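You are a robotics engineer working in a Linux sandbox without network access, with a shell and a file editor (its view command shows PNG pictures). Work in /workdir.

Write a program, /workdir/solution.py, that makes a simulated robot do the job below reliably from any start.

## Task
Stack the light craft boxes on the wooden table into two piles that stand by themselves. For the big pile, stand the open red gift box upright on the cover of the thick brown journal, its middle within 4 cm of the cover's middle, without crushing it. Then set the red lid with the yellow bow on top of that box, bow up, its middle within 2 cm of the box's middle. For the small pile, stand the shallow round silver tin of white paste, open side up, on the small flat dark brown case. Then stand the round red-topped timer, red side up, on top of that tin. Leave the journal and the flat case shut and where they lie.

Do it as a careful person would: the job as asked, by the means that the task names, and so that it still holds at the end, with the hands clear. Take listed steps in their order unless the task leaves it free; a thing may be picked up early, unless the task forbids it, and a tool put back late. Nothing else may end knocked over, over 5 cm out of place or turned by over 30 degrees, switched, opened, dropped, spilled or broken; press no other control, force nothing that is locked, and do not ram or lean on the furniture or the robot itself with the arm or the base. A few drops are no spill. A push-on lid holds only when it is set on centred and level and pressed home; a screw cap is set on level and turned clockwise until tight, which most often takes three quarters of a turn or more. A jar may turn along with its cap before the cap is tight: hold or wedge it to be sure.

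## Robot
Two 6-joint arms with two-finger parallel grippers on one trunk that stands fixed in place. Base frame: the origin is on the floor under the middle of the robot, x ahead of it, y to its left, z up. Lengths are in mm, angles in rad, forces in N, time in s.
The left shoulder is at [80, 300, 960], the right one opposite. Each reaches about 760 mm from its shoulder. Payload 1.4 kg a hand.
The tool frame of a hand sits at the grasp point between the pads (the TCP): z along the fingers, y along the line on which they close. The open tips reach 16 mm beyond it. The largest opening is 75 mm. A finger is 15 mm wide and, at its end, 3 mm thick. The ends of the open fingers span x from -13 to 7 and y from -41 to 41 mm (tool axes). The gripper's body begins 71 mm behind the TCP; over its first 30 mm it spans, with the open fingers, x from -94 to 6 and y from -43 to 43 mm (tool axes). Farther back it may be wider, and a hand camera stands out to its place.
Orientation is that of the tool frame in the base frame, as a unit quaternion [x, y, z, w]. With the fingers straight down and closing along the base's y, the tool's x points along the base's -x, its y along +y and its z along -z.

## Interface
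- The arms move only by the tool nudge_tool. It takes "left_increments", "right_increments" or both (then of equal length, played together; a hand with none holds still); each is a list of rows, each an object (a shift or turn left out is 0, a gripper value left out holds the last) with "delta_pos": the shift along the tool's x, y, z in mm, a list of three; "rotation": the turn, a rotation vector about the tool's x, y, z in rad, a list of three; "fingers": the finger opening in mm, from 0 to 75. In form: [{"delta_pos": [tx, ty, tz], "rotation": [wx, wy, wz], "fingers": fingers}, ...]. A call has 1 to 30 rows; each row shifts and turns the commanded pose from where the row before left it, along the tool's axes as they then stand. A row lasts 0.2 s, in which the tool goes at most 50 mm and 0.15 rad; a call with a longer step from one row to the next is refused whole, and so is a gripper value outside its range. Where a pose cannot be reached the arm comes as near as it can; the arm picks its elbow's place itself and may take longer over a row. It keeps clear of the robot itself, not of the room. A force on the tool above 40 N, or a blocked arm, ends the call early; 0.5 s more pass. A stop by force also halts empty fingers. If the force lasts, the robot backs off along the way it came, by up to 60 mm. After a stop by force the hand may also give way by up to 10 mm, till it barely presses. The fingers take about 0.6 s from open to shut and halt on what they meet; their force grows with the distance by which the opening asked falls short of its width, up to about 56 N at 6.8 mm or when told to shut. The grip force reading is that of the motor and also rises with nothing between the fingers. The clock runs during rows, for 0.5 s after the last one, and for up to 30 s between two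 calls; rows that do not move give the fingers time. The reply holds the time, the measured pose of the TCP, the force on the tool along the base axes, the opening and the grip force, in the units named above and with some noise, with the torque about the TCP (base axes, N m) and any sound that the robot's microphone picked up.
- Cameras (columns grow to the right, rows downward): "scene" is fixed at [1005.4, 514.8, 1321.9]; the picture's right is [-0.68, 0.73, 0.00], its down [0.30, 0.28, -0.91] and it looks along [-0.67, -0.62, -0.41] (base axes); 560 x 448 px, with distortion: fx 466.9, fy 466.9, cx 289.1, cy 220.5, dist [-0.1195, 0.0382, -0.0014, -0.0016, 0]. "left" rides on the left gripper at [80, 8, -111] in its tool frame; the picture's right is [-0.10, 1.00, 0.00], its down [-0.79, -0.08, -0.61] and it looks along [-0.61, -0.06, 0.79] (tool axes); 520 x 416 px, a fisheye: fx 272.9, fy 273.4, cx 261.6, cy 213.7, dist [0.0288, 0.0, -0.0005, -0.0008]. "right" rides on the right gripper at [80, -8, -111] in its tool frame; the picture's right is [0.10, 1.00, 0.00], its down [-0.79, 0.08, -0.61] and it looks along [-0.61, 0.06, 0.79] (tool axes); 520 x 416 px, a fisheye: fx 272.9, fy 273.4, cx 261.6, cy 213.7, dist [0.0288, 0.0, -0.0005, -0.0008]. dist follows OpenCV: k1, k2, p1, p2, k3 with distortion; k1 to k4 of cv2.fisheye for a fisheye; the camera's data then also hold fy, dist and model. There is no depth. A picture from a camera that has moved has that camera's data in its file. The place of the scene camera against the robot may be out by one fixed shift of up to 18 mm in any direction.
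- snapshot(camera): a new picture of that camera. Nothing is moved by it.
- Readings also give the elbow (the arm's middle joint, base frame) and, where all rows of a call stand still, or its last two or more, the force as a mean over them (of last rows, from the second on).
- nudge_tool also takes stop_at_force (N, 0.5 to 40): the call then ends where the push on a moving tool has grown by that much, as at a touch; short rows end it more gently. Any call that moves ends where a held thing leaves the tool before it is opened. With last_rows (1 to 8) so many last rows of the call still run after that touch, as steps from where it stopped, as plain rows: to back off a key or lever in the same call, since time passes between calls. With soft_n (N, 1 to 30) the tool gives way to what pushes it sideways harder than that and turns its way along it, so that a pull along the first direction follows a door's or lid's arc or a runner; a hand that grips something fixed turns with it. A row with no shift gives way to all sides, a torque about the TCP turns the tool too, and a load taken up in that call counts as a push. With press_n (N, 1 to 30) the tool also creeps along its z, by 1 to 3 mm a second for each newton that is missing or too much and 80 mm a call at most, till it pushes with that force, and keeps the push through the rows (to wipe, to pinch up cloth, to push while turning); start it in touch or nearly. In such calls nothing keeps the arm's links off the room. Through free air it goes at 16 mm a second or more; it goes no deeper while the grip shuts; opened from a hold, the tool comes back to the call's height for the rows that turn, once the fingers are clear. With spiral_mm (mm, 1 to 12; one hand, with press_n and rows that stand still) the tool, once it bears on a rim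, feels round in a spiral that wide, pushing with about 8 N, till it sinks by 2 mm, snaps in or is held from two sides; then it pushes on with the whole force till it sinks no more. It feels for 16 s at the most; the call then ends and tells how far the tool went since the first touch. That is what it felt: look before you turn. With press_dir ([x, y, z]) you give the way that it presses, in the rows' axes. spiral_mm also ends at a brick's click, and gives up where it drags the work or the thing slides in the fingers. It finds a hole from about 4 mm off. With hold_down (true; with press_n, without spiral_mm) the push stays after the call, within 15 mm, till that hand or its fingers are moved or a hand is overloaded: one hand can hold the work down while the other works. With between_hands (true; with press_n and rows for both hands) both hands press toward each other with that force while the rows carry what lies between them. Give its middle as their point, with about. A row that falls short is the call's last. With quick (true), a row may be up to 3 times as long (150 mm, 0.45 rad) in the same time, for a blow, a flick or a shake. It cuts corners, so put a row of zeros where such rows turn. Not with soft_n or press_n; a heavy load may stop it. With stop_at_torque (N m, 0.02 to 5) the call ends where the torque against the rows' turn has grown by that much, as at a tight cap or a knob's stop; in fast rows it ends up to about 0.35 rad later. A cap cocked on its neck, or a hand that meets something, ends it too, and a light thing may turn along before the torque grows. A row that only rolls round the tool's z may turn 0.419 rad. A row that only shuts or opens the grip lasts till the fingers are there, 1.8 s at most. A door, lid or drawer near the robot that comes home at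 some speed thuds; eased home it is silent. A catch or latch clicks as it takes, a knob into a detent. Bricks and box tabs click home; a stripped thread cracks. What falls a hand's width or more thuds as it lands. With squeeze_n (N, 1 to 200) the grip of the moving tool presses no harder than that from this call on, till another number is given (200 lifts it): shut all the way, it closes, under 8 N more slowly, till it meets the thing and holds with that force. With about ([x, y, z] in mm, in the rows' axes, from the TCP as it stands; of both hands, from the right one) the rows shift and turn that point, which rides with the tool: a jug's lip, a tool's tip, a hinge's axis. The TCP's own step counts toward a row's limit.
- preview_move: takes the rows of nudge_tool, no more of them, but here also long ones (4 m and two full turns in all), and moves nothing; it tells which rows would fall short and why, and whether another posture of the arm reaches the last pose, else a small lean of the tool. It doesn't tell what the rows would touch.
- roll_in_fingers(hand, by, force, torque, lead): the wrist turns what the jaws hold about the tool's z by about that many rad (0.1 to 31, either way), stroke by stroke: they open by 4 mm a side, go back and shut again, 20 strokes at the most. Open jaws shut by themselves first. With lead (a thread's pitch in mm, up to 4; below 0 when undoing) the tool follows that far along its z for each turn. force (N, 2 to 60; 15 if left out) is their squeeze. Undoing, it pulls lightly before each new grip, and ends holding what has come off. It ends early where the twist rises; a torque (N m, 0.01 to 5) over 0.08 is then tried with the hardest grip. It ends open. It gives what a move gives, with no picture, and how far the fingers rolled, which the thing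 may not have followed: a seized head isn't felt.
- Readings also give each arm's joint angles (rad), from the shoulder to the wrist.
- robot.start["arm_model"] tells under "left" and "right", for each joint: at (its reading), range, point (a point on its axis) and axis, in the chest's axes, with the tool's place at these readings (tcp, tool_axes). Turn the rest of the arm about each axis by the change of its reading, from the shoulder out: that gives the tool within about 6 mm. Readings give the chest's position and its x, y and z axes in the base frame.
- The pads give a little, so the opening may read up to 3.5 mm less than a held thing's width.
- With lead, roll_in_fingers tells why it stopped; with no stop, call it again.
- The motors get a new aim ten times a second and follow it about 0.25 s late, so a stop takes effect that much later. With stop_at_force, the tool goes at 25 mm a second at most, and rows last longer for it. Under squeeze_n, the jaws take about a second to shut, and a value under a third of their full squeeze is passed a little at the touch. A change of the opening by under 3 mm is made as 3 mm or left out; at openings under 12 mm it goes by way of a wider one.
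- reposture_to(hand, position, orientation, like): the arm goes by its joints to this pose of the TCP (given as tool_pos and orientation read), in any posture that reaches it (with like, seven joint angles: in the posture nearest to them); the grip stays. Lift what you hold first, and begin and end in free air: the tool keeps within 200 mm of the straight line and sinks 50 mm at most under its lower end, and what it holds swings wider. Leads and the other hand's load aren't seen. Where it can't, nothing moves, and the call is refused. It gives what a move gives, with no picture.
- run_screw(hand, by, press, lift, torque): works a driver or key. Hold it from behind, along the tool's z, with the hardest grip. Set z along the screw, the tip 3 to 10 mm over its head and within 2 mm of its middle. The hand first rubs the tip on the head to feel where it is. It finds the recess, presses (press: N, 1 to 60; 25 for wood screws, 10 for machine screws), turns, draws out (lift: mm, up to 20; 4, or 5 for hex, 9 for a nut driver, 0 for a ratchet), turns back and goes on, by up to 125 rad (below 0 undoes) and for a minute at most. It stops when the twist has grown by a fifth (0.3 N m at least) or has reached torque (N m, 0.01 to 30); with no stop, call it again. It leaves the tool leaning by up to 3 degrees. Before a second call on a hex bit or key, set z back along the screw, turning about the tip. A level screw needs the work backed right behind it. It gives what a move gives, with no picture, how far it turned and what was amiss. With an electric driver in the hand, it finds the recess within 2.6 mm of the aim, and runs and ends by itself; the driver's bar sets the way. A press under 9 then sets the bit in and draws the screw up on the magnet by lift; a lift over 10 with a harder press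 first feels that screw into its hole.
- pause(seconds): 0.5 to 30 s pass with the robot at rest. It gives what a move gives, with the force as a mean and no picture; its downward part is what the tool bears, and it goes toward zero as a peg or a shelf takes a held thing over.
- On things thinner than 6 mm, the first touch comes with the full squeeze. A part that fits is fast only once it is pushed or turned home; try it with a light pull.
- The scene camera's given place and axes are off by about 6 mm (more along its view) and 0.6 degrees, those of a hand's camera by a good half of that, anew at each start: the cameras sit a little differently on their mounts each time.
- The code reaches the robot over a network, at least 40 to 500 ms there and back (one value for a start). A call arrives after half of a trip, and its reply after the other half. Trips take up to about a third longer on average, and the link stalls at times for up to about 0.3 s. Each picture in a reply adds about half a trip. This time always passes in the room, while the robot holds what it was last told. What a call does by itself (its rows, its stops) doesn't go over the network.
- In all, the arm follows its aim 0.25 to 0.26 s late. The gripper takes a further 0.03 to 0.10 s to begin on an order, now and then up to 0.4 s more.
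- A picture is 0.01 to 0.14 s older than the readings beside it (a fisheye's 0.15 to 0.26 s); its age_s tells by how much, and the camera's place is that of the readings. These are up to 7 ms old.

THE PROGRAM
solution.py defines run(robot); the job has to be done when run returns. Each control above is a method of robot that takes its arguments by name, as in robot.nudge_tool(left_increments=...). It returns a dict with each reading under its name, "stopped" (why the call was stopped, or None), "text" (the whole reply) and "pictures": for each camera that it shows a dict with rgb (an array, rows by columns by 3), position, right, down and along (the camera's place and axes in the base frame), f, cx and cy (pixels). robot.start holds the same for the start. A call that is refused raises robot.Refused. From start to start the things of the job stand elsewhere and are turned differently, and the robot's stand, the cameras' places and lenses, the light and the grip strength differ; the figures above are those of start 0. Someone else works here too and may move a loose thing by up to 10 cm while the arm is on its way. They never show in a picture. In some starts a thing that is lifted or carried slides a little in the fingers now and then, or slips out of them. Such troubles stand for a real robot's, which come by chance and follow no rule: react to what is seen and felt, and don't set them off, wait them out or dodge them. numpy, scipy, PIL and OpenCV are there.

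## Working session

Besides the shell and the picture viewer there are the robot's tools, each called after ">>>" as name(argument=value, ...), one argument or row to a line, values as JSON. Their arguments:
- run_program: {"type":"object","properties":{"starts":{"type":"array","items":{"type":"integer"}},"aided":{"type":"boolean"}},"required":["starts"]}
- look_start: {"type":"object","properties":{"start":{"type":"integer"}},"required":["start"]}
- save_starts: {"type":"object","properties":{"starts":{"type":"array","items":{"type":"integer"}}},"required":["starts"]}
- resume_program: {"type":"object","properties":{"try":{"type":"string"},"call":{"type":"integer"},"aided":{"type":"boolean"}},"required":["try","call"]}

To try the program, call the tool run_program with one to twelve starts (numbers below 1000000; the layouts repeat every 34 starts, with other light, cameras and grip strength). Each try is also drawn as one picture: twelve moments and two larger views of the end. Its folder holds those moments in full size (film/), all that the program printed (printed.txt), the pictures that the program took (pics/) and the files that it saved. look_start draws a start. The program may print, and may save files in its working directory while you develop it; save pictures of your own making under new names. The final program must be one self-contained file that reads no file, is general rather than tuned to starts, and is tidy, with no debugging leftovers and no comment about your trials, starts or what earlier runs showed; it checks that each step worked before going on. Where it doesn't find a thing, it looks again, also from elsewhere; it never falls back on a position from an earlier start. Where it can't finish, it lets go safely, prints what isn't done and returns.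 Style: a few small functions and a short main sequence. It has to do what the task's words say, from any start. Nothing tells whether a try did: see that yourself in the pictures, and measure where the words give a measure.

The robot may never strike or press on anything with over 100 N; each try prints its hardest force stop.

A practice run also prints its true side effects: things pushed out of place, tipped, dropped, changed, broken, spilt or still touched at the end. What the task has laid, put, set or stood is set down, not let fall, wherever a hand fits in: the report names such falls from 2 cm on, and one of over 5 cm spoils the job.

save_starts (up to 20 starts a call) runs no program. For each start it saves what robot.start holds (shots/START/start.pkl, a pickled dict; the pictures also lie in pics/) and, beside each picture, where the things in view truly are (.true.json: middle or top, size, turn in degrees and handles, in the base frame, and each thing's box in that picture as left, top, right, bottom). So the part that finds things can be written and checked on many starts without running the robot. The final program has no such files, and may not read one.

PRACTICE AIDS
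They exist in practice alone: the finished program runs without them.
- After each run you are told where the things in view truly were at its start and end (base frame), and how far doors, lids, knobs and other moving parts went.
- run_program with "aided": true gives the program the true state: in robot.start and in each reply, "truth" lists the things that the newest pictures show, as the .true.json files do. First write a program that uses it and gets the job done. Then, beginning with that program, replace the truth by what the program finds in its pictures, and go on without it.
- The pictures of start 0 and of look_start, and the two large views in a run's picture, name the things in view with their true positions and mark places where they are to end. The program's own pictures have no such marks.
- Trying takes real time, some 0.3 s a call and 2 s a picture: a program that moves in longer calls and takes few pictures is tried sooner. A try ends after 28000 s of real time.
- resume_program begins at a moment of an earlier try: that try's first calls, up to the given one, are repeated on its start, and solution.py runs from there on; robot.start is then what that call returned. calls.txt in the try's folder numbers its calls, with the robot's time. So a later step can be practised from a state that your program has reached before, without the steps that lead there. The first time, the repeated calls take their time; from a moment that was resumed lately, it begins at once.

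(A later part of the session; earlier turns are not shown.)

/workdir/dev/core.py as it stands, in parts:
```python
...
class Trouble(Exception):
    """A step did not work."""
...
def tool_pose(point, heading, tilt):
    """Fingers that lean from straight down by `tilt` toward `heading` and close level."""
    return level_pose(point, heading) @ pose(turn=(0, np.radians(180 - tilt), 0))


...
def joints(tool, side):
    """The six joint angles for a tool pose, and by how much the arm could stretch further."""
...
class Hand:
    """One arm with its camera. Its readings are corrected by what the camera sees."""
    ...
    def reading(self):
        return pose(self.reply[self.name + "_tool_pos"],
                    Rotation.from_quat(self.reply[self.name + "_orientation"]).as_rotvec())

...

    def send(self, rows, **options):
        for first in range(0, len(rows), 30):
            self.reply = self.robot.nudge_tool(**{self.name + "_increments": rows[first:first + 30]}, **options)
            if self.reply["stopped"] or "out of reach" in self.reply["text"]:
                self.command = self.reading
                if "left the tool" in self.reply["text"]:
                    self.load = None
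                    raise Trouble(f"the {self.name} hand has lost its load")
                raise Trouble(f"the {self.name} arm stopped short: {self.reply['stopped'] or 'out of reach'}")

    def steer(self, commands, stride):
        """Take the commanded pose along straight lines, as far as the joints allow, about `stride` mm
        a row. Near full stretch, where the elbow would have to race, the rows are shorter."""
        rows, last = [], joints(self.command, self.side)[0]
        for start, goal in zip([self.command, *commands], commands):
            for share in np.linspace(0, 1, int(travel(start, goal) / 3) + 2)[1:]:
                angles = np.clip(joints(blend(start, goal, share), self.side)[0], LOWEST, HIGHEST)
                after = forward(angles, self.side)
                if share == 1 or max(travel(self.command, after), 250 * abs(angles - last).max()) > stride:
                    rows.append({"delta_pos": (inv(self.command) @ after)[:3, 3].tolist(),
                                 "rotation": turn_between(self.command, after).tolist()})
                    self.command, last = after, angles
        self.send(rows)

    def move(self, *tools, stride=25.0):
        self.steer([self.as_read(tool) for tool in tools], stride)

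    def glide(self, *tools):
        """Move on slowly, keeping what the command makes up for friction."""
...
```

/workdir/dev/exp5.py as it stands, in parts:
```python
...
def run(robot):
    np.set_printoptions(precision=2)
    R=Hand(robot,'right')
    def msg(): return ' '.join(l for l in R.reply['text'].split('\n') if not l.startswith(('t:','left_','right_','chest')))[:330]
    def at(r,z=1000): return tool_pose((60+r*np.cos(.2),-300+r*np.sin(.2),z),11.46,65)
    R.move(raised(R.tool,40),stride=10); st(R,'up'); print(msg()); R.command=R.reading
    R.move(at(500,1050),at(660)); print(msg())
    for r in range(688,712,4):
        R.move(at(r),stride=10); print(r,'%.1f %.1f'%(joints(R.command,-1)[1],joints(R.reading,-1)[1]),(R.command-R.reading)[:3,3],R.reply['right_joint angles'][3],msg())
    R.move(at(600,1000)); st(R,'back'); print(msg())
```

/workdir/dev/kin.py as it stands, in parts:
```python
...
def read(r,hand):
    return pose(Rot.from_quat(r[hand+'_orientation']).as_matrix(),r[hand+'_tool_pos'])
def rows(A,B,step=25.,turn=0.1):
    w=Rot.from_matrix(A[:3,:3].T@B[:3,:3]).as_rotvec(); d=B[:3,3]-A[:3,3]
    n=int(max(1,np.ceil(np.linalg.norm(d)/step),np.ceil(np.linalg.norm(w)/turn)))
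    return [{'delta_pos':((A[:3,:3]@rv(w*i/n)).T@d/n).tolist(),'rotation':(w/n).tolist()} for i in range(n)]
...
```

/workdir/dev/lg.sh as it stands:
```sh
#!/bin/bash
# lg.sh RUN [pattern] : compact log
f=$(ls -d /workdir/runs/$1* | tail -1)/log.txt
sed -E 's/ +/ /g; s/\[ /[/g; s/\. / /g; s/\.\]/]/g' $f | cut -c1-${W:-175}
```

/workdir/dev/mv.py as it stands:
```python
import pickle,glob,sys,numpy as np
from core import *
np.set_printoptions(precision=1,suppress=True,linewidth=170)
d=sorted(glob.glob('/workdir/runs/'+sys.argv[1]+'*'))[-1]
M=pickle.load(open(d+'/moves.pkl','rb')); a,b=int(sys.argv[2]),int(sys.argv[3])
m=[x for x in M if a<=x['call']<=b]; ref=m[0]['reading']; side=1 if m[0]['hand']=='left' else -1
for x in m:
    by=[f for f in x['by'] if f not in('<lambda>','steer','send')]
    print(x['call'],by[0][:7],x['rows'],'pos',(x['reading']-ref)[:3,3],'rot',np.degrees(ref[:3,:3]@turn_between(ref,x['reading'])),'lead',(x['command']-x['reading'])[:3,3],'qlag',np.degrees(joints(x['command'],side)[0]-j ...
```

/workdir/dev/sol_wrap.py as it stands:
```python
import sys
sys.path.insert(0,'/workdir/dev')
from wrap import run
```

```bash
cd /workdir/dev; python mv.py 027_start45 74 96; python - <<'E'
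import pickle,numpy as np
from core import *
np.set_printoptions(precision=3,suppress=True,linewidth=170)
M=pickle.load(open('/workdir/runs/027_start45/moves.pkl','rb'))
for x in M:
    if 84<=x['call']<=92: print(x['call'],joints(x['command'],-1),x['q'])
E
grep -l "out of reach" ../runs/*/log.txt
```

```text
74 glide 1 pos [0. 0. 0.] rot [0. 0. 0.] lead [ 6.5 -2.1  3.8] qlag [ 0.8 -1.3 -0.6] f [-5.6 -0.5 -1.5]
75 glide 1 pos [ 6.8 -3.5  0.5] rot [ 0.2 -0.3 -0.3] lead [ 5.1 -3.3  1.7] qlag [ 0.6 -0.6 -0.9] f [-8.1 -1.2 -1.5]
76 glide 5 pos [ 15.  -11.7 -10.4] rot [5.7 4.7 0.7] lead [ 3.1 -2.3 -2.9] qlag [ 0.8 -0.8  0.2] f [-6.7 -0.9 -2. ]
77 lower 1 pos [ 15.1 -11.8 -10.4] rot [5.7 4.7 0.7] lead [ 2.1 -2.  -6.4] qlag [ 0.8  0.  -0.6] f [5.2 2.5 2.1]
78 lower 1 pos [ 14.9 -11.8 -13.8] rot [5.6 4.8 0.5] lead [ 2.3 -2.  -6.5] qlag [ 0.8  0.2 -0.9] f [-5.8 -1.8 -0.3]
79 lower 1 pos [ 14.7 -11.5 -16.9] rot [5.7 4.7 0.7] lead [ 1.8 -2.  -6.9] qlag [ 0.8  0.2 -0.8] f [4.2 1.  2.5]
80 lower 1 pos [ 13.5 -11.7 -22.1] rot [5.8 4.9 0.5] lead [ 2.2 -1.6 -5.2] qlag [ 0.7  0.1 -0.8] f [-2.4 -0.7  1. ]
81 lower 1 pos [ 13.8 -11.9 -23.3] rot [5.8 4.8 0.5] lead [ 1.7 -1.2 -7.5] qlag [ 0.8  0.4 -1.2] f [4.3 0.9 2.6]
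82 lower 1 pos [ 14.6 -11.7 -25.7] rot [5.9 4.8 0.5] lead [ 0.6 -1.1 -8.6] qlag [ 0.7  0.9 -1.5] f [-0.8 -0.5  2. ]
83 lower 1 pos [ 14.9 -11.1 -26.6] rot [6.  4.4 0.5] lead [ -0.3  -1.4 -11.2] qlag [ 0.7  1.  -1.3] f [0.7 1.5 2.2]
84 lower 1 pos [ 15.4 -11.4 -28.1] rot [6.1 4.  0.4] lead [ -1.6  -1.1 -13.2] qlag [ 0.7  1.2 -1. ] f [0.3 0.5 2.7]
85 lower 1 pos [ 15.5 -11.2 -29. ] rot [6.2 3.4 0.4] lead [ -2.7  -1.2 -15.8] qlag [ 0.9  1.1 -0.5] f [ 1.3 -0.3  3.2]
86 lower 1 pos [ 16.6 -10.3 -29.3] rot [6.3 2.6 0.5] lead [ -4.9  -2.1 -19. ] qlag [0.8 1.2 0.2] f [2.9 0.7 2.9]
87 lower 1 pos [ 17.5 -10.3 -29.3] rot [6.5 2.  0.5] lead [ -5.8  -2.1 -22.5] qlag [1.1 1.1 0.8] f [3.8 0.3 3.6]
88 grip 1 pos [ 17.6  -9.8 -28. ] rot [6.5 1.7 0.5] lead [0. 0. 0.] qlag [0. 0. 0.] f [-0.4  1.1  0.1]
89 grip 1 pos [ 17.6  -9.7 -28.1] rot [6.5 1.7 0.5] lead [ 0.  -0.1  0.1] qlag [-0. -0.  0.] f [0.6 1.4 0.5]
90 move 5 pos [-26.1 -17.3  -8.8] rot [6.5 1.8 0.5] lead [ 2.7  2.2 24.1] qlag [-0.9 -4.4  5.2] f [ 3.2  0.8 -2.4]
91 grip 1 pos [-26.2 -17.   -9.3] rot [6.5 1.8 0.5] lead [ 2.8  1.9 24.6] qlag [-0.9 -4.5  5.3] f [ 4.7  1.3 -0.8]
92 move 7 pos [-64.2 -18.6  21.4] rot [ 5.2 21.7 -0.6] lead [ 7.1  5.3 19.4] qlag [ 2.9 -9.   6.5] f [-6.1 -1.5 -2.1]
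95 move 13 pos [-345.7  -19.    81.5] rot [ 3.4 42.5 -2.5] lead [ 5.1  3.9 21.7] qlag [ 3.  -7.6  4.2] f [ 0.6 -1.1 -1.8]
84 (array([ 0.159,  0.611,  1.511, -0.133, -0.032,  0.005]), np.float64(100.61857405653035)) [0.162, 0.597, 0.0, 1.491, -0.115, 1.606, -0.002]
85 (array([ 0.159,  0.612,  1.524, -0.148, -0.033,  0.005]), np.float64(102.69668250784764)) [0.162, 0.597, 0.0, 1.503, -0.136, 1.607, 0.0]
86 (array([ 0.16 ,  0.613,  1.538, -0.162, -0.033,  0.006]), np.float64(104.84325544622538)) [0.162, 0.599, 0.0, 1.517, -0.166, 1.607, 0.0]
87 (array([ 0.16 ,  0.617,  1.545, -0.174, -0.033,  0.006]), np.float64(105.9528663001218)) [0.162, 0.599, 0.0, 1.527, -0.188, 1.607, 0.0]
88 (array([ 0.164,  0.597,  1.527, -0.192, -0.039,  0.001]), np.float64(103.125646551199)) [0.164, 0.597, 0.0, 1.525, -0.19, 1.607, 0.0]
89 (array([ 0.164,  0.597,  1.527, -0.192, -0.039,  0.001]), np.float64(103.125646551199)) [0.164, 0.597, 0.0, 1.525, -0.19, 1.607, 0.0]
90 (array([ 0.167,  0.397,  1.652, -0.117, -0.042,  0.002]), np.float64(123.33822494682767)) [0.162, 0.412, 0.0, 1.73, -0.208, 1.607, 0.0]
91 (array([ 0.167,  0.397,  1.652, -0.117, -0.042,  0.002]), np.float64(123.33822494682767)) [0.164, 0.412, 0.0, 1.73, -0.208, 1.607, 0.0]
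92 (array([ 0.172,  0.481,  1.169,  0.638, -0.022,  0.037]), np.float64(54.63872470110209)) [0.166, 0.429, 0.0, 1.325, 0.527, 1.593, 0.031]
../runs/022_start31/log.txt
../runs/027_start45/log.txt
```

```bash
cd /workdir/dev; W=420 ./lg.sh 022_start31 | grep -B6 -A8 "out of reach" | head -60
```

```text
 lid [501.4 -115.1 800 ] [0 -0 93] d [-0.5 1.3] 1.00/1.00/0 err [0.6 0.1 1.1 0.5 3.5 4.5]
PICK lid tilt 25 heading 93 bearing 23
look 10 pick_up right call 51 t75 [503.6 -144 911.8] w 74.8
 T e box [710, -188] y92 t0 z837 | x lid [465, -84] y93 t0 z800
 lid [459.9 -79.1 800 ] [0 -0 93.4] d [-41.6 36 ] 0.94/0.90/0 err [0.6 0.1 1.1 0.4 3.5 4.3]
PRINT Trying again: the lid is no longer where it was.
 !! 53 None right hand out of reach, approached as far as the arm can: row 8 (row 8: joint 4 at its end (1 is at the shoulder); short by 11.0 mm and 0.0 rad)
Traceback (most recent call last):
 File "/workdir/dev/core.py", line 884, in stack
 carry(hand, shape, base)
 ~~~~~^^^^^^^^^^^^^^^^^^^
 File "/workdir/dev/core.py", line 847, in carry
 return turn_lid(hand)
 File "/workdir/dev/core.py", line 833, in turn_lid
 place = pick_up(hand, LID, place, hold)
--
 old=getattr(cls,name); setattr(cls,name,lambda *a,**k: fn(old,*a,**k))
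 ~~^^^^^^^^^^^^
 File "/workdir/dev/wrap.py", line 69, in send
 try: return old(H,rows,**k)
 ~~~^^^^^^^^^^^^
 File "/workdir/dev/core.py", line 437, in send
 raise Trouble(f"the {self.name} arm stopped short: {self.reply['stopped'] or 'out of reach'}")
core.Trouble: the right arm stopped short: out of reach
```

```bash
cd /workdir; cat > solution.py <<'E'
import sys
sys.path.insert(0,'/workdir/dev')
from core import *
np.set_printoptions(precision=1,suppress=True,linewidth=170)
def run(robot):
    H=Hand(robot,'right')
    T=tool_pose((560,-300,1100),0,60)
    H.move(T)
    print('a',H.reading[:3,3],joints(H.command,-1)[1])
    r=robot.nudge_tool(right_increments=[{'delta_pos':[0,0,20]}]*10); H.reply=r
    print('b',H.reading[:3,3],r['stopped'],[l for l in r['text'].split('\n') if not l.startswith(('t:','left_','right_','chest'))])
    r=robot.nudge_tool(right_increments=[{'delta_pos':[0,0,-20]}]*10); H.reply=r
    print('c',H.reading[:3,3],r['stopped'],[l for l in r['text'].split('\n') if not l.startswith(('t:','left_','right_','chest'))])
    q=H.reply['right_joint angles']
    R=H.reading
    r=robot.reposture_to(hand='right',position=R[:3,3].tolist(),orientation=list(H.reply['right_orientation']),like=list(q)); H.reply=r
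    print('d',H.reading[:3,3],r['t'],r['stopped'],[l for l in r['text'].split('\n') if not l.startswith(('t:','left_','right_','chest'))])
    print(r.keys())
E
```

```text
(no output)
```

>>> run_program(
  starts=[0],
  aided=true,
)

```text
start 0: the program ran to its end; ended at 10 s after 4 calls; force stops 0; side effects: none; picture: runs/028_start0/film.png
truly, at the start (base frame, mm): keepsake box middle [468.0, -333.0, 848.0], turned 32.0 degrees; junk journal cover top [665.0, -157.0, 837.0], turned 178.0 degrees; box lid middle [432.0, -123.0, 826.0], turned -96.0 degrees; tin of solid paste middle [428.0, 52.0, 812.0], turned -35.0 degrees; ink pad middle [565.0, 32.0, 807.0], turned 117.0 degrees; kitchen timer middle [469.0, 231.0, 817.0], turned -61.0 degrees; dial middle [469.0, 231.0, 848.0], turned to 0.0 degrees (shut 0.0, open 355.0); ink pad lid middle [565.0, 32.0, 814.0], turned to -0.0 degrees (shut 0.0, open 180.0); wooden clapper middle [498.0, 630.0, 821.0], turned -90.0 degrees
truly, at the end (base frame, mm): keepsake box middle [468.0, -333.0, 848.0], turned 32.0 degrees; junk journal cover top [665.0, -157.0, 837.0], turned 178.0 degrees; box lid middle [432.0, -123.0, 826.0], turned -96.0 degrees; tin of solid paste middle [428.0, 52.0, 812.0], turned -35.0 degrees; ink pad middle [565.0, 32.0, 807.0], turned 117.0 degrees; kitchen timer middle [469.0, 231.0, 817.0], turned -61.0 degrees; dial middle [469.0, 231.0, 848.0], turned to 0.0 degrees (shut 0.0, open 355.0); filling cup middle [710.0, -383.0, 847.0], turned 90.0 degrees; journal cover middle [665.0, -157.0, 836.0], turned to -0.0 degrees (shut 0.0, open 115.0); trigger middle [860.0, -307.0, 950.0], turned to -0.0 degrees (shut 0.0, open 17.0); junk journal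 middle [662.0, -157.0, 817.0], turned 178.0 degrees; water sprayer middle [867.0, -326.0, 897.0], turned -70.0 degrees; ink pad lid middle [565.0, 32.0, 814.0], turned to -0.0 degrees (shut 0.0, open 180.0); wooden clapper middle [498.0, 630.0, 821.0], turned -90.0 degrees
truly, parts that move: dial turns from 0 (shut) to 355 (open) degrees: 0 at the start, 0 to 0 on the way, 0 at the end; ink pad lid turns from 0 (shut) to 180 (open) degrees: -0 at the start, -0 to -0 on the way, -0 at the end; journal cover turns from 0 (shut) to 115 (open) degrees: -0 at the start, -0 to -0 on the way, -0 at the end; trigger turns from 0 (shut) to 17 (open) degrees: -0 at the start, -0 to -0 on the way, -0 at the end
a [ 555.6 -301.1 1097.9] 97.45396411513076
b [ 733.  -300.2 1007.1] None ["right joints allow a turn about the tool's z of: [2.094, -2.094]"]
c [ 565.1 -300.3 1100.1] None ["right joints allow a turn about the tool's z of: [2.094, -2.094]"]
d [ 565.4 -300.8 1099.7] 10.2 None []
dict_keys(['stopped', 'text', 't', 'left_tool_pos', 'left_orientation', 'left_ft_force', 'left_ft_torque', 'left_grip_width', 'left_grasp_force', 'left_joint angles', 'left_elbow', 'right_tool_pos', 'right_orientation', 'right_ft_force', 'right_ft_torque', 'right_grip_width', 'right_grasp_force', 'right_joint angles', 'right_elbow', 'chest position', 'chest axes', 'truth', 'pictures'])
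```

```bash
cd /workdir; sed -i "s/\[0,0,20\]}\]\*10/[0,0,20]}]*15/; s/\[0,0,-20\]}\]\*10/[0,0,-20]}]*15/" solution.py; sed -i "s/T=tool_pose((560,-300,1100),0,60)/T=tool_pose((600,-300,1150),0,75)/" solution.py; grep -n "T=" solution.py
```

```text
7:    T=tool_pose((600,-300,1150),0,75)
```

>>> run_program(
  starts=[0],
  aided=true,
)

```text
start 0: the program ran to its end; ended at 12 s after 4 calls; force stops 0; side effects: none; picture: runs/029_start0/film.png
truly, at the start (base frame, mm): keepsake box middle [468.0, -333.0, 848.0], turned 32.0 degrees; junk journal cover top [665.0, -157.0, 837.0], turned 178.0 degrees; box lid middle [432.0, -123.0, 826.0], turned -96.0 degrees; tin of solid paste middle [428.0, 52.0, 812.0], turned -35.0 degrees; ink pad middle [565.0, 32.0, 807.0], turned 117.0 degrees; kitchen timer middle [469.0, 231.0, 817.0], turned -61.0 degrees; dial middle [469.0, 231.0, 848.0], turned to 0.0 degrees (shut 0.0, open 355.0); ink pad lid middle [565.0, 32.0, 814.0], turned to -0.0 degrees (shut 0.0, open 180.0); wooden clapper middle [498.0, 630.0, 821.0], turned -90.0 degrees
truly, at the end (base frame, mm): keepsake box middle [468.0, -333.0, 848.0], turned 32.0 degrees; junk journal cover top [665.0, -157.0, 837.0], turned 178.0 degrees; box lid middle [432.0, -123.0, 826.0], turned -96.0 degrees; tin of solid paste middle [428.0, 52.0, 812.0], turned -35.0 degrees; ink pad middle [565.0, 32.0, 807.0], turned 117.0 degrees; kitchen timer middle [469.0, 231.0, 817.0], turned -61.0 degrees; dial middle [469.0, 231.0, 848.0], turned to 0.0 degrees (shut 0.0, open 355.0); journal cover middle [665.0, -157.0, 836.0], turned to -0.0 degrees (shut 0.0, open 115.0); filling cup middle [710.0, -383.0, 847.0], turned 90.0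 degrees; ink pad lid middle [565.0, 32.0, 814.0], turned to -0.0 degrees (shut 0.0, open 180.0); wooden clapper middle [498.0, 630.0, 821.0], turned -90.0 degrees; junk journal middle [662.0, -157.0, 817.0], turned 178.0 degrees
truly, parts that move: dial turns from 0 (shut) to 355 (open) degrees: 0 at the start, 0 to 0 on the way, 0 at the end; ink pad lid turns from 0 (shut) to 180 (open) degrees: -0 at the start, -0 to -0 on the way, -0 at the end; trigger turns from 0 (shut) to 17 (open) degrees: -0 at the start, -0 to -0 on the way, -0 at the end; journal cover turns from 0 (shut) to 115 (open) degrees: -0 at the start, -0 to -0 on the way, -0 at the end
a [ 596.  -301.8 1148. ] 96.14969352778911
b [ 752.4 -300.2 1097.9] None ['right hand out of reach, approached as far as the arm can: row 9 (row 9: the arm is stretched; short by 22.0 mm and 0.0 rad)', "right joints allow a turn about the tool's z of: [0.524, -0.524]"]
c [ 464.5 -299.9 1187.4] None ["right joints allow a turn about the tool's z of: [2.094, -2.094]"]
d [ 464.3 -300.4 1186.5] 11.4 None []
dict_keys(['stopped', 'text', 't', 'left_tool_pos', 'left_orientation', 'left_ft_force', 'left_ft_torque', 'left_grip_width', 'left_grasp_force', 'left_joint angles', 'left_elbow', 'right_tool_pos', 'right_orientation', 'right_ft_force', 'right_ft_torque', 'right_grip_width', 'right_grasp_force', 'right_joint angles', 'right_elbow', 'chest position', 'chest axes', 'truth', 'pictures'])
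```

```bash
cd /workdir; cp dev/sol_wrap.py solution.py; cp dev/core.py dev/core_v3.py; python - <<'E'
p='/workdir/dev/core.py'
s=open(p).read()
old=s[s.index("    def send(self, rows, **options):"):s.index("    def steer(self, commands, stride):")]
new='''    def send(self, rows, **options):
        for first in range(0, len(rows), 30):
            try:
                self.reply = self.robot.nudge_tool(**{self.name + "_increments": rows[first:first + 30]}, **options)
            except self.robot.Refused as refusal:
                self.rest()
                raise Trouble(f"a move of the {self.name} arm was refused: {refusal}") from refusal
            stopped = self.reply["stopped"]
            if stopped:
                self.command = self.reading
                if "left the tool" in stopped:
                    self.load = None
                    raise Trouble(f"the {self.name} hand has lost its load")
                raise Trouble(f"the {self.name} arm was stopped: {stopped}")
            if "out of reach" in self.reply["text"]:
                self.rest()
                raise Trouble(f"the {self.name} arm fell short")

    def rest(self):
        """After a move that fell short, the commanded pose is not known: set it to where the tool is."""
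        self.command = self.reading
        position, orientation, angles = (list(self.reply[self.name + key])
                                         for key in ("_tool_pos", "_orientation", "_joint angles"))
        with suppress(self.robot.Refused):
            self.reply = self.robot.reposture_to(hand=self.name, position=position, orientation=orientation,
                                                 like=angles)

'''
s=s.replace(old,new)
open(p,'w').write(s)
E
grep -h "left the tool" runs/02*/log.txt | head -3 | cut -c1-400; awk 'length>120{print FILENAME": "FNR": "length}' dev/core.py
```

```text
   !! 114 stopped in row 8 (left hand): the held thing left the tool; the commanded pose is now the measured one stopped in row 8 (left hand): the held thing left the tool; the commanded pose is now the measured one
   !! 62 stopped in row 4 (right hand): the held thing left the tool; the commanded pose is now the measured one stopped in row 4 (right hand): the held thing left the tool; the commanded pose is now the measured one
   !! 170 stopped in row 3 (left hand): the held thing left the tool; the commanded pose is now the measured one stopped in row 3 (left hand): the held thing left the tool; the commanded pose is now the measured one
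dev/core.py: 176: 121
dev/core.py: 607: 127
dev/core.py: 667: 123
```

```bash
cd /workdir; cat > solution.py <<'E'
import sys
sys.path.insert(0,'/workdir/dev')
from core import *
np.set_printoptions(precision=1,suppress=True,linewidth=170)
def run(robot):
    H=Hand(robot,'right')
    T=tool_pose((600,-300,1150),0,75)
    H.move(T)
    print('a',(H.command-H.reading)[:3,3])
    for rows in ([{'delta_pos':[0,0,20]}]*15,[{'delta_pos':[0,0,-80]}]):
        try: H.send(rows)
        except Trouble as t: print(t, H.reading[:3,3], H.reply['text'][:0], (H.command-H.reading)[:3,3])
        H.move(T)
        print('b',(H.command-H.reading)[:3,3])
E
```

```text
(no output)
```

>>> run_program(
  starts=[0],
  aided=true,
)

```text
start 0: the program ran to its end; ended at 13 s after 7 calls; force stops 0; side effects: none; picture: runs/030_start0/film.png
truly, at the start (base frame, mm): keepsake box middle [468.0, -333.0, 848.0], turned 32.0 degrees; junk journal cover top [665.0, -157.0, 837.0], turned 178.0 degrees; box lid middle [432.0, -123.0, 826.0], turned -96.0 degrees; tin of solid paste middle [428.0, 52.0, 812.0], turned -35.0 degrees; ink pad middle [565.0, 32.0, 807.0], turned 117.0 degrees; kitchen timer middle [469.0, 231.0, 817.0], turned -61.0 degrees; dial middle [469.0, 231.0, 848.0], turned to 0.0 degrees (shut 0.0, open 355.0); ink pad lid middle [565.0, 32.0, 814.0], turned to -0.0 degrees (shut 0.0, open 180.0); wooden clapper middle [498.0, 630.0, 821.0], turned -90.0 degrees
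truly, at the end (base frame, mm): keepsake box middle [468.0, -333.0, 848.0], turned 32.0 degrees; junk journal cover top [665.0, -157.0, 837.0], turned 178.0 degrees; box lid middle [432.0, -123.0, 826.0], turned -96.0 degrees; tin of solid paste middle [428.0, 52.0, 812.0], turned -35.0 degrees; ink pad middle [565.0, 32.0, 807.0], turned 117.0 degrees; kitchen timer middle [469.0, 231.0, 817.0], turned -61.0 degrees; dial middle [469.0, 231.0, 848.0], turned to 0.0 degrees (shut 0.0, open 355.0); trigger middle [860.0, -307.0, 950.0], turned to -0.0 degrees (shut 0.0, open 17.0); filling cup middle [710.0, -383.0, 847.0], turned 90.0 degrees; journal cover middle [665.0, -157.0, 836.0], turned to -0.0 degrees (shut 0.0, open 115.0); junk journal middle [662.0, -157.0, 817.0], turned 178.0 degrees; water sprayer middle [867.0, -326.0, 897.0], turned -70.0 degrees; ink pad lid middle [565.0, 32.0, 814.0], turned to -0.0 degrees (shut 0.0, open 180.0); wooden clapper middle [498.0, 630.0, 821.0], turned -90.0 degrees
truly, parts that move: dial turns from 0 (shut) to 355 (open) degrees: 0 at the start, 0 to 0 on the way, 0 at the end; ink pad lid turns from 0 (shut) to 180 (open) degrees: -0 at the start, -0 to -0 on the way, -0 at the end; trigger turns from 0 (shut) to 17 (open) degrees: -0 at the start, -0 to -0 on the way, -0 at the end; journal cover turns from 0 (shut) to 115 (open) degrees: -0 at the start, -0 to -0 on the way, -0 at the end
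a [4.  1.6 0.2]
the right arm fell short [ 751.3 -301.  1115.8]  [ 0.7  0.7 -9.6]
b [-2.   0.3  5.6]
a move of the right arm was refused: row 1 steps farther than a row can; nothing moved [ 601.4 -300.7 1142.3]  [0.6 0.4 2.1]
b [-1.4  0.4  6.1]
```

```bash
cd /workdir; cp dev/sol_wrap.py solution.py
```

```text
(no output)
```

>>> run_program(
  starts=[48,49,50,51,52,53,54,55],
  aided=true,
)

```text
start 48: the program ran to its end; ended at 253 s after 163 calls; force stops 0; side effects: none; picture: runs/031_start48/film.png
truly, at the start (base frame, mm): keepsake box middle [434.0, -359.0, 848.0], turned -141.0 degrees; junk journal cover top [711.0, -203.0, 837.0], turned 107.0 degrees; box lid middle [439.0, -149.0, 826.0], turned 35.0 degrees; tin of solid paste middle [421.0, 74.0, 812.0], turned 171.0 degrees; ink pad middle [572.0, 90.0, 807.0], turned -94.0 degrees; kitchen timer middle [552.0, 231.0, 817.0], turned 158.0 degrees; dial middle [552.0, 231.0, 848.0], turned to 0.0 degrees (shut 0.0, open 355.0); wooden clapper middle [498.0, 580.0, 821.0], turned -90.0 degrees; ink pad lid middle [572.0, 90.0, 814.0], turned to -0.0 degrees (shut 0.0, open 180.0)
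truly, at the end (base frame, mm): keepsake box middle [721.0, -208.0, 886.0], turned -88.0 degrees; box lid middle [721.0, -208.0, 934.0], turned 2.0 degrees; tin of solid paste middle [576.0, 88.0, 828.0], turned -179.0 degrees; ink pad middle [573.0, 90.0, 807.0], turned -94.0 degrees; kitchen timer middle [577.0, 87.0, 853.0], turned 153.0 degrees; dial middle [577.0, 87.0, 884.0], turned to 0.0 degrees (shut 0.0, open 355.0); ink pad lid middle [573.0, 90.0, 814.0], turned to -0.0 degrees (shut 0.0, open 180.0)
truly, parts that move: dial turns from 0 (shut) to 355 (open) degrees: 0 at the start, 0 to 0 on the way, 0 at the end; ink pad lid turns from 0 (shut) to 180 (open) degrees: -0 at the start, -0 to -0 on the way, -0 at the end; journal cover turns from 0 (shut) to 115 (open) degrees: -0 at the start, -0 to -0 on the way, -0 at the end; trigger turns from 0 (shut) to 17 (open) degrees: -0 at the start, -0 to -0 on the way, -0 at the end; filler flap turns from 0 (shut) to 125 (open) degrees: 0 at the start, 0 to 0 on the way, 0 at the end; spray button slides from 0 (shut) to 5 (open) mm: -0 at the start, -0 to -0 on the way, -0 at the end; steam dial turns from 0 (shut) to 120 (open) degrees: 0 at the start, 0 to 0 on the way, 0 at the end; heat dial turns from 0 (shut) to 270 (open) degrees: 0 at the start, 0 to 0 on the way, 0 at the end

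start 49: the program ran to its end; ended at 231 s after 170 calls; force stops 0; side effects: none; picture: runs/031_start49/film.png
truly, at the start (base frame, mm): keepsake box middle [582.0, -298.0, 848.0], turned 88.0 degrees; junk journal cover top [721.0, -104.0, 837.0], turned -96.0 degrees; box lid middle [481.0, -98.0, 826.0], turned 87.0 degrees; tin of solid paste middle [395.0, 89.0, 812.0], turned 97.0 degrees; ink pad middle [564.0, 85.0, 807.0], turned -77.0 degrees; kitchen timer middle [560.0, 248.0, 817.0], turned -66.0 degrees; dial middle [560.0, 248.0, 848.0], turned to 0.0 degrees (shut 0.0, open 355.0); ink pad lid middle [564.0, 85.0, 814.0], turned to -0.0 degrees (shut 0.0, open 180.0); filler flap middle [790.0, 338.0, 914.0], turned to 0.0 degrees (shut 0.0, open 125.0); wooden clapper middle [498.0, 680.0, 821.0], turned -90.0 degrees; spray button middle [793.0, 350.0, 943.0], slid to -0.0 (shut 0.0, open 5.0); steam dial middle [797.0, 369.0, 945.0], turned to 0.0 degrees (shut 0.0, open 120.0); iron middle [807.0, 412.0, 880.0], turned -103.0 degrees; heat dial middle [810.0, 426.0, 885.0], turned to 0.0 degrees (shut 0.0, open 270.0)
truly, at the end (base frame, mm): keepsake box middle [724.0, -106.0, 886.0], turned 101.0 degrees; box lid middle [725.0, -106.0, 934.0], turned 11.0 degrees; tin of solid paste middle [572.0, 82.0, 828.0], turned 97.0 degrees; ink pad middle [566.0, 84.0, 807.0], turned -77.0 degrees; kitchen timer middle [573.0, 81.0, 853.0], turned -95.0 degrees; dial middle [573.0, 81.0, 884.0], turned to 0.0 degrees (shut 0.0, open 355.0); ink pad lid middle [566.0, 84.0, 814.0], turned to -0.0 degrees (shut 0.0, open 180.0)
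truly, parts that move: dial turns from 0 (shut) to 355 (open) degrees: 0 at the start, 0 to 0 on the way, 0 at the end; ink pad lid turns from 0 (shut) to 180 (open) degrees: -0 at the start, -0 to -0 on the way, -0 at the end; filler flap turns from 0 (shut) to 125 (open) degrees: 0 at the start, 0 to 0 on the way, 0 at the end; spray button slides from 0 (shut) to 5 (open) mm: -0 at the start, -0 to -0 on the way, -0 at the end; steam dial turns from 0 (shut) to 120 (open) degrees: 0 at the start, 0 to 0 on the way, 0 at the end; heat dial turns from 0 (shut) to 270 (open) degrees: 0 at the start, 0 to 0 on the way, 0 at the end; journal cover turns from 0 (shut) to 115 (open) degrees: -0 at the start, -0 to -0 on the way, -0 at the end; trigger turns from 0 (shut) to 17 (open) degrees: -0 at the start, -0 to -0 on the way, -0 at the end

start 50: the program ran to its end; ended at 297 s after 180 calls; force stops 0; side effects: none; picture: runs/031_start50/film.png
truly, at the start (base frame, mm): keepsake box middle [492.0, -333.0, 848.0], turned 21.0 degrees; junk journal cover top [756.0, -168.0, 837.0], turned -92.0 degrees; box lid middle [540.0, -101.0, 826.0], turned -35.0 degrees; tin of solid paste middle [460.0, 172.0, 812.0], turned -149.0 degrees; ink pad middle [592.0, 101.0, 807.0], turned 87.0 degrees; kitchen timer middle [567.0, 266.0, 817.0], turned -179.0 degrees; dial middle [567.0, 266.0, 848.0], turned to 0.0 degrees (shut 0.0, open 355.0); ink pad lid middle [592.0, 101.0, 814.0], turned to -0.0 degrees (shut 0.0, open 180.0)
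truly, at the end (base frame, mm): keepsake box middle [756.0, -175.0, 886.0], turned 11.0 degrees; box lid middle [756.0, -175.0, 934.0], turned 11.0 degrees; tin of solid paste middle [598.0, 100.0, 828.0], turned -154.0 degrees; ink pad middle [593.0, 101.0, 807.0], turned 87.0 degrees; kitchen timer middle [599.0, 99.0, 853.0], turned 162.0 degrees; dial middle [599.0, 99.0, 884.0], turned to 0.0 degrees (shut 0.0, open 355.0); ink pad lid middle [593.0, 101.0, 814.0], turned to -0.0 degrees (shut 0.0, open 180.0)
truly, parts that move: dial turns from 0 (shut) to 355 (open) degrees: 0 at the start, 0 to 0 on the way, 0 at the end; ink pad lid turns from 0 (shut) to 180 (open) degrees: -0 at the start, -0 to -0 on the way, -0 at the end; journal cover turns from 0 (shut) to 115 (open) degrees: -0 at the start, -0 to -0 on the way, -0 at the end; trigger turns from 0 (shut) to 17 (open) degrees: -0 at the start, -0 to -0 on the way, -0 at the end; filler flap turns from 0 (shut) to 125 (open) degrees: 0 at the start, 0 to 0 on the way, 0 at the end; spray button slides from 0 (shut) to 5 (open) mm: -0 at the start, -0 to -0 on the way, -0 at the end; steam dial turns from 0 (shut) to 120 (open) degrees: 0 at the start, 0 to 0 on the way, 0 at the end; heat dial turns from 0 (shut) to 270 (open) degrees: 0 at the start, 0 to 0 on the way, 0 at the end

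start 51: the program ran to its end; ended at 295 s after 228 calls; force stops 0; side effects: none; picture: runs/031_start51/film.png
truly, at the start (base frame, mm): keepsake box middle [389.0, -260.0, 848.0], turned 78.0 degrees; junk journal cover top [636.0, -149.0, 837.0], turned -30.0 degrees; box lid middle [373.0, -76.0, 826.0], turned 9.0 degrees; tin of solid paste middle [359.0, 85.0, 812.0], turned -6.0 degrees; ink pad middle [475.0, 61.0, 807.0], turned -9.0 degrees; kitchen timer middle [483.0, 254.0, 817.0], turned -25.0 degrees; dial middle [483.0, 254.0, 848.0], turned to 0.0 degrees (shut 0.0, open 355.0); ink pad lid middle [475.0, 61.0, 814.0], turned to -0.0 degrees (shut 0.0, open 180.0); wooden clapper middle [448.0, 630.0, 821.0], turned -90.0 degrees; spray button middle [743.0, 300.0, 943.0], slid to -0.0 (shut 0.0, open 5.0)
truly, at the end (base frame, mm): keepsake box middle [648.0, -156.0, 886.0], turned 97.0 degrees; box lid middle [648.0, -155.0, 934.0], turned 7.0 degrees; tin of solid paste middle [488.0, 51.0, 828.0], turned -3.0 degrees; ink pad middle [480.0, 58.0, 807.0], turned -9.0 degrees; kitchen timer middle [488.0, 51.0, 853.0], turned -51.0 degrees; dial middle [488.0, 51.0, 884.0], turned to 0.0 degrees (shut 0.0, open 355.0); ink pad lid middle [480.0, 58.0, 814.0], turned to -0.0 degrees (shut 0.0, open 180.0); journal cover middle [636.0, -149.0, 836.0], turned to -0.0 degrees (shut 0.0, open 115.0); junk journal middle [639.0, -151.0, 817.0], turned -30.0 degrees
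truly, parts that move: dial turns from 0 (shut) to 355 (open) degrees: 0 at the start, 0 to 0 on the way, 0 at the end; ink pad lid turns from 0 (shut) to 180 (open) degrees: -0 at the start, -0 to -0 on the way, -0 at the end; spray button slides from 0 (shut) to 5 (open) mm: -0 at the start, -0 to -0 on the way, -0 at the end; journal cover turns from 0 (shut) to 115 (open) degrees: -0 at the start, -0 to -0 on the way, -0 at the end; trigger turns from 0 (shut) to 17 (open) degrees: -0 at the start, -0 to -0 on the way, -0 at the end; filler flap turns from 0 (shut) to 125 (open) degrees: 0 at the start, 0 to 0 on the way, 0 at the end; steam dial turns from 0 (shut) to 120 (open) degrees: 0 at the start, 0 to 0 on the way, 0 at the end; heat dial turns from 0 (shut) to 270 (open) degrees: 0 at the start, 0 to 0 on the way, 0 at the end
Trying again: the lid is no longer where it was.

start 52: the program ran to its end; ended at 272 s after 188 calls; force stops 0; side effects: none; picture: runs/031_start52/film.png
truly, at the start (base frame, mm): keepsake box middle [530.0, -317.0, 848.0], turned 98.0 degrees; junk journal cover top [759.0, -115.0, 837.0], turned -53.0 degrees; box lid middle [463.0, -112.0, 826.0], turned -178.0 degrees; tin of solid paste middle [452.0, 80.0, 812.0], turned 120.0 degrees; ink pad middle [591.0, 101.0, 807.0], turned -5.0 degrees; kitchen timer middle [582.0, 249.0, 817.0], turned 31.0 degrees; dial middle [582.0, 249.0, 848.0], turned to 0.0 degrees (shut 0.0, open 355.0); ink pad lid middle [591.0, 101.0, 814.0], turned to -0.0 degrees (shut 0.0, open 180.0); wooden clapper middle [548.0, 630.0, 821.0], turned -90.0 degrees; filler flap middle [840.0, 288.0, 914.0], turned to 0.0 degrees (shut 0.0, open 125.0); spray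 button middle [843.0, 300.0, 943.0], slid to -0.0 (shut 0.0, open 5.0)
truly, at the end (base frame, mm): keepsake box middle [753.0, -119.0, 886.0], turned 102.0 degrees; box lid middle [754.0, -119.0, 934.0], turned -168.0 degrees; tin of solid paste middle [600.0, 98.0, 828.0], turned 131.0 degrees; ink pad middle [593.0, 100.0, 807.0], turned -5.0 degrees; kitchen timer middle [600.0, 97.0, 853.0], turned 10.0 degrees; dial middle [600.0, 97.0, 884.0], turned to 0.0 degrees (shut 0.0, open 355.0); ink pad lid middle [593.0, 100.0, 814.0], turned to -0.0 degrees (shut 0.0, open 180.0)
truly, parts that move: dial turns from 0 (shut) to 355 (open) degrees: 0 at the start, 0 to 0 on the way, 0 at the end; ink pad lid turns from 0 (shut) to 180 (open) degrees: -0 at the start, -0 to -0 on the way, -0 at the end; filler flap turns from 0 (shut) to 125 (open) degrees: 0 at the start, 0 to 0 on the way, 0 at the end; spray button slides from 0 (shut) to 5 (open) mm: -0 at the start, -0 to -0 on the way, -0 at the end; journal cover turns from 0 (shut) to 115 (open) degrees: -0 at the start, -0 to -0 on the way, -0 at the end; trigger turns from 0 (shut) to 17 (open) degrees: -0 at the start, -0 to -0 on the way, -0 at the end; steam dial turns from 0 (shut) to 120 (open) degrees: 0 at the start, 0 to 0 on the way, 0 at the end; heat dial turns from 0 (shut) to 270 (open) degrees: 0 at the start, 0 to 0 on the way, 0 at the end
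Trying again: the tin is no longer where it was.

start 53: the program ran to its end; ended at 284 s after 175 calls; force stops 0; side effects: none; picture: runs/031_start53/film.png
truly, at the start (base frame, mm): keepsake box middle [464.0, -253.0, 848.0], turned 179.0 degrees; junk journal cover top [669.0, -128.0, 837.0], turned 5.0 degrees; box lid middle [374.0, -72.0, 826.0], turned 85.0 degrees; tin of solid paste middle [353.0, 114.0, 812.0], turned -135.0 degrees; ink pad middle [522.0, 55.0, 807.0], turned 75.0 degrees; kitchen timer middle [423.0, 318.0, 817.0], turned 73.0 degrees; dial middle [423.0, 318.0, 848.0], turned to 0.0 degrees (shut 0.0, open 355.0); ink pad lid middle [522.0, 55.0, 814.0], turned to -0.0 degrees (shut 0.0, open 180.0); spray button middle [743.0, 350.0, 943.0], slid to -0.0 (shut 0.0, open 5.0)
truly, at the end (base frame, mm): keepsake box middle [681.0, -134.0, 886.0], turned -172.0 degrees; box lid middle [682.0, -133.0, 934.0], turned 9.0 degrees; tin of solid paste middle [530.0, 52.0, 828.0], turned -136.0 degrees; ink pad middle [523.0, 54.0, 807.0], turned 75.0 degrees; kitchen timer middle [530.0, 51.0, 853.0], turned 42.0 degrees; dial middle [530.0, 51.0, 884.0], turned to 0.0 degrees (shut 0.0, open 355.0); ink pad lid middle [523.0, 54.0, 814.0], turned to -0.0 degrees (shut 0.0, open 180.0)
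truly, parts that move: dial turns from 0 (shut) to 355 (open) degrees: 0 at the start, 0 to 0 on the way, 0 at the end; ink pad lid turns from 0 (shut) to 180 (open) degrees: -0 at the start, -0 to -0 on the way, -0 at the end; spray button slides from 0 (shut) to 5 (open) mm: -0 at the start, -0 to -0 on the way, -0 at the end; journal cover turns from 0 (shut) to 115 (open) degrees: -0 at the start, -0 to -0 on the way, -0 at the end; trigger turns from 0 (shut) to 17 (open) degrees: -0 at the start, -0 to -0 on the way, -0 at the end; filler flap turns from 0 (shut) to 125 (open) degrees: 0 at the start, 0 to 0 on the way, 0 at the end; steam dial turns from 0 (shut) to 120 (open) degrees: 0 at the start, 0 to 0 on the way, 0 at the end; heat dial turns from 0 (shut) to 270 (open) degrees: 0 at the start, 0 to 0 on the way, 0 at the end

start 54: the program ran to its end; ended at 215 s after 169 calls; force stops 0; side effects: none; picture: runs/031_start54/film.png
truly, at the start (base frame, mm): keepsake box middle [430.0, -348.0, 848.0], turned 94.0 degrees; junk journal cover top [654.0, -115.0, 837.0], turned -102.0 degrees; box lid middle [437.0, -178.0, 826.0], turned 173.0 degrees; tin of solid paste middle [415.0, 9.0, 812.0], turned -83.0 degrees; ink pad middle [580.0, 90.0, 807.0], turned -75.0 degrees; kitchen timer middle [488.0, 223.0, 817.0], turned -2.0 degrees; dial middle [488.0, 223.0, 848.0], turned to 0.0 degrees (shut 0.0, open 355.0); ink pad lid middle [580.0, 90.0, 814.0], turned to -0.0 degrees (shut 0.0, open 180.0); wooden clapper middle [498.0, 630.0, 821.0], turned -90.0 degrees
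truly, at the end (base frame, mm): keepsake box middle [662.0, -119.0, 886.0], turned 99.0 degrees; box lid middle [662.0, -118.0, 934.0], turned -171.0 degrees; tin of solid paste middle [586.0, 91.0, 828.0], turned -56.0 degrees; ink pad middle [580.0, 90.0, 807.0], turned -75.0 degrees; kitchen timer middle [587.0, 91.0, 853.0], turned -5.0 degrees; dial middle [587.0, 91.0, 884.0], turned to 0.0 degrees (shut 0.0, open 355.0); ink pad lid middle [580.0, 90.0, 814.0], turned to -0.0 degrees (shut 0.0, open 180.0)
truly, parts that move: dial turns from 0 (shut) to 355 (open) degrees: 0 at the start, 0 to 0 on the way, 0 at the end; ink pad lid turns from 0 (shut) to 180 (open) degrees: -0 at the start, -0 to -0 on the way, -0 at the end; journal cover turns from 0 (shut) to 115 (open) degrees: -0 at the start, -0 to -0 on the way, -0 at the end; trigger turns from 0 (shut) to 17 (open) degrees: -0 at the start, -0 to -0 on the way, -0 at the end; filler flap turns from 0 (shut) to 125 (open) degrees: 0 at the start, 0 to 0 on the way, 0 at the end; spray button slides from 0 (shut) to 5 (open) mm: -0 at the start, -0 to -0 on the way, -0 at the end; steam dial turns from 0 (shut) to 120 (open) degrees: 0 at the start, 0 to 0 on the way, 0 at the end; heat dial turns from 0 (shut) to 270 (open) degrees: 0 at the start, 0 to 0 on the way, 0 at the end

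start 55: the program ran to its end; ended at 299 s after 194 calls; force stops 0; side effects: none; picture: runs/031_start55/film.png
truly, at the start (base frame, mm): keepsake box middle [473.0, -298.0, 848.0], turned 86.0 degrees; junk journal cover top [704.0, -134.0, 837.0], turned -52.0 degrees; box lid middle [451.0, -104.0, 826.0], turned -3.0 degrees; tin of solid paste middle [400.0, 67.0, 812.0], turned 53.0 degrees; ink pad middle [579.0, 150.0, 807.0], turned -94.0 degrees; kitchen timer middle [434.0, 230.0, 817.0], turned 44.0 degrees; dial middle [434.0, 230.0, 848.0], turned to 0.0 degrees (shut 0.0, open 355.0); ink pad lid middle [579.0, 150.0, 814.0], turned to -0.0 degrees (shut 0.0, open 180.0); wooden clapper middle [498.0, 630.0, 821.0], turned -90.0 degrees; filler flap middle [790.0, 288.0, 914.0], turned to 0.0 degrees (shut 0.0, open 125.0); spray button middle [793.0, 300.0, 943.0], slid to -0.0 (shut 0.0, open 5.0); steam dial middle [797.0, 319.0, 945.0], turned to 0.0 degrees (shut 0.0, open 120.0); filling cup middle [710.0, -372.0, 847.0], turned 90.0 degrees; iron middle [807.0, 362.0, 880.0], turned -102.0 degrees; heat dial middle [810.0, 376.0, 885.0], turned to 0.0 degrees (shut 0.0, open 270.0); journal cover middle [704.0, -134.0, 836.0], turned to -0.0 degrees (shut 0.0, open 115.0)
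truly, at the end (base frame, mm): keepsake box middle [716.0, -140.0, 886.0], turned 99.0 degrees; box lid middle [717.0, -139.0, 934.0], turned 10.0 degrees; tin of solid paste middle [584.0, 150.0, 828.0], turned 61.0 degrees; ink pad middle [579.0, 150.0, 807.0], turned -94.0 degrees; kitchen timer middle [585.0, 149.0, 853.0], turned 43.0 degrees; dial middle [585.0, 149.0, 884.0], turned to 0.0 degrees (shut 0.0, open 355.0); ink pad lid middle [579.0, 150.0, 814.0], turned to -0.0 degrees (shut 0.0, open 180.0)
truly, parts that move: dial turns from 0 (shut) to 355 (open) degrees: 0 at the start, 0 to 0 on the way, 0 at the end; ink pad lid turns from 0 (shut) to 180 (open) degrees: -0 at the start, -0 to -0 on the way, -0 at the end; filler flap turns from 0 (shut) to 125 (open) degrees: 0 at the start, 0 to 0 on the way, 0 at the end; spray button slides from 0 (shut) to 5 (open) mm: -0 at the start, -0 to -0 on the way, -0 at the end; steam dial turns from 0 (shut) to 120 (open) degrees: 0 at the start, 0 to 0 on the way, 0 at the end; heat dial turns from 0 (shut) to 270 (open) degrees: 0 at the start, 0 to 0 on the way, 0 at the end; journal cover turns from 0 (shut) to 115 (open) degrees: -0 at the start, -0 to -0 on the way, -0 at the end; trigger turns from 0 (shut) to 17 (open) degrees: -0 at the start, -0 to -0 on the way, -0 at the end
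Trying again: the right hand has lost its load.
```

```bash
cd /workdir/dev; W=170 ./lg.sh 031_start51 | sed -n '/survey left/,$p' | grep -v "^ T" | cut -c1-150 | tail -42
```

```text
 home 6 miss [0.3 -0.8 -2.8] turn 0.4 lead [2.8 -1.2 7.4] slack 117
 lower 7 miss [3.2 -1.8 1.5] lead [-0.3 0.1 -7.5] call 144
look 25 find left call 150 t205 [438.5 70.1 966.4] w 74.9
 tin [475.2 49.7 815 ] [-0 0 -26.3] d [4.5 -4.6] 1.00/1.00/0 err [0.3 0.7 0.6 -0.9 -1.7 0.7]
look 26 find left call 153 t210 [445.7 242.3 969.1] w 74.9
 timer [476.6 251.6 800 ] [0 0 -0] d [-3.6 7.5] 0.99/1.00/0 err [0 0.7 1 -0.5 -2.4 0.3]
PICK timer tilt 30 heading -0 bearing -7
look 27 pick_up left call 156 t214 [437.9 249.8 892.5] w 74.9
 timer [477.5 250.8 800 ] [0 0 0] d [0.8 -0.8] 1.00/1.00/0 err [0.1 0.5 1.1 -0.6 -2.5 1 ]
 home 1 miss [-0.1 -0.5 -1 ] turn 0.3 lead [-1.4 2 -3.7] slack 219
look 28 pick_up left call 160 t219 [438.4 250.3 826.9] w 74.9
 timer [478.1 249.2 800 ] [0 0 -0] d [0.6 -1.6] 0.92/1.00/0 err [0 0.6 1.1 -0.7 -2.6 1.6]
 home 0 miss [-0.8 0.9 -0.3] turn 0.4 lead [-1.4 1.9 -3.7] slack 219
 home 1 miss [0.3 -0.7 -0.7] turn 0.1 lead [-0.3 1.9 -1.2] slack 184
 grip (0, 18) 61.1 14.5 call 163
look 29 sight left call 168 t231 [468.6 58.5 899.7] w 61.1
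 load timer [1 0.1 -0.1] [0.1 0 -0 ] 1.00/0.65 n1 at [469.7 56.6 872.2] [-0.3 1.3 -25.8]
 tin [475.8 50.3 815 ] [-0 0 -26.3] d [-0.3 0.8] 0.97/0.62/0 err [0.1 0.6 1.1 -0.7 -2.5 1.6]
look 30 put_round left call 171 t234 [471.6 56.8 876.4] w 61.1
 load timer [0.2 0.1 -0.2] [-0 0.1 0 ] 1.00/0.65 n1 at [472.6 55.1 848.9] [-0.2 1.2 -25.7]
 home 3 miss [-0.9 -0.2 -4.4] turn 0.6 lead [5.7 -5.9 8.5] slack 105
 lower 8 miss [10 -5.8 4 ] lead [-6 0.7 -14.2] call 182
look 31 find left call 188 t251 [426.1 76.9 994.9] w 74.9
 timer [484.5 45.2 836 ] [-0 -0 -26.3] d [8.6 -5.1] 0.98/1.00/1 err [0.2 0.7 1.2 -0.7 -2.5 1.9]
PICK timer tilt 30 heading -26 bearing -31
look 32 pick_up left call 191 t255 [451.1 62.7 930.8] w 74.9
 timer [480.9 46.7 836 ] [-0 -0 -26.3] d [-3.5 1.5] 1.00/1.00/0 err [0.3 0.7 1.4 -0.7 -2.5 2.2]
 home 1 miss [0.4 0.4 1.4] turn 0.6 lead [-2.1 -0.1 -7.4] slack 142
look 33 pick_up left call 195 t260 [446.3 64.4 865.3] w 74.9
 timer [481.6 45.3 836 ] [0 -0 -26.3] d [0.6 -1.4] 0.96/1.00/1 err [0.3 0.7 1.4 -0.8 -2.6 3.4]
 home 5 miss [0.5 -0.5 0 ] turn 0.1 lead [-1.8 -0.6 -2.1] slack 139
 home 0 miss [-1 -0.5 1.6] turn 0.4 lead [-0.8 -0.1 -3.9] slack 107
 grip (0, 18) 61.1 15.2 call 202
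look 34 sight left call 207 t273 [464 55.8 896.2] w 61.1
 load timer [-0.9 -0.1 0.6] [-0.1 -0.8 0.1] 1.00/0.65 n1 at [468.4 53.9 866 ] [0.2 1.8 -26.5]
 tin [480 46.4 815 ] [-0 0 -26.3] d [8 -5.5] 1.00/0.55/0 err [0.3 0.8 1.5 -0.8 -2.6 3.3]
look 35 put_round left call 210 t276 [469.7 52.4 878.1] w 61.1
 load timer [-0.4 -0 0.1] [-0 -0.5 0 ] 1.00/0.65 n1 at [474.8 50.2 848.1] [0.2 1 -26.4]
 home 3 miss [1 -0.2 -0.9] turn 0.2 lead [4.5 -4.2 4.9] slack 100
 lower 8 miss [1.8 -1.1 -1.8] lead [1.3 -2.1 -8.4] call 221
look 36 find left call 227 t293 [431.3 72.3 997.1] w 74.9
 timer [480.3 45.2 836 ] [-0 0 -26.3] d [0.3 -1.2] 0.99/1.00/0 err [0.2 0.8 1.4 -0.8 -2.6 3.3]
```

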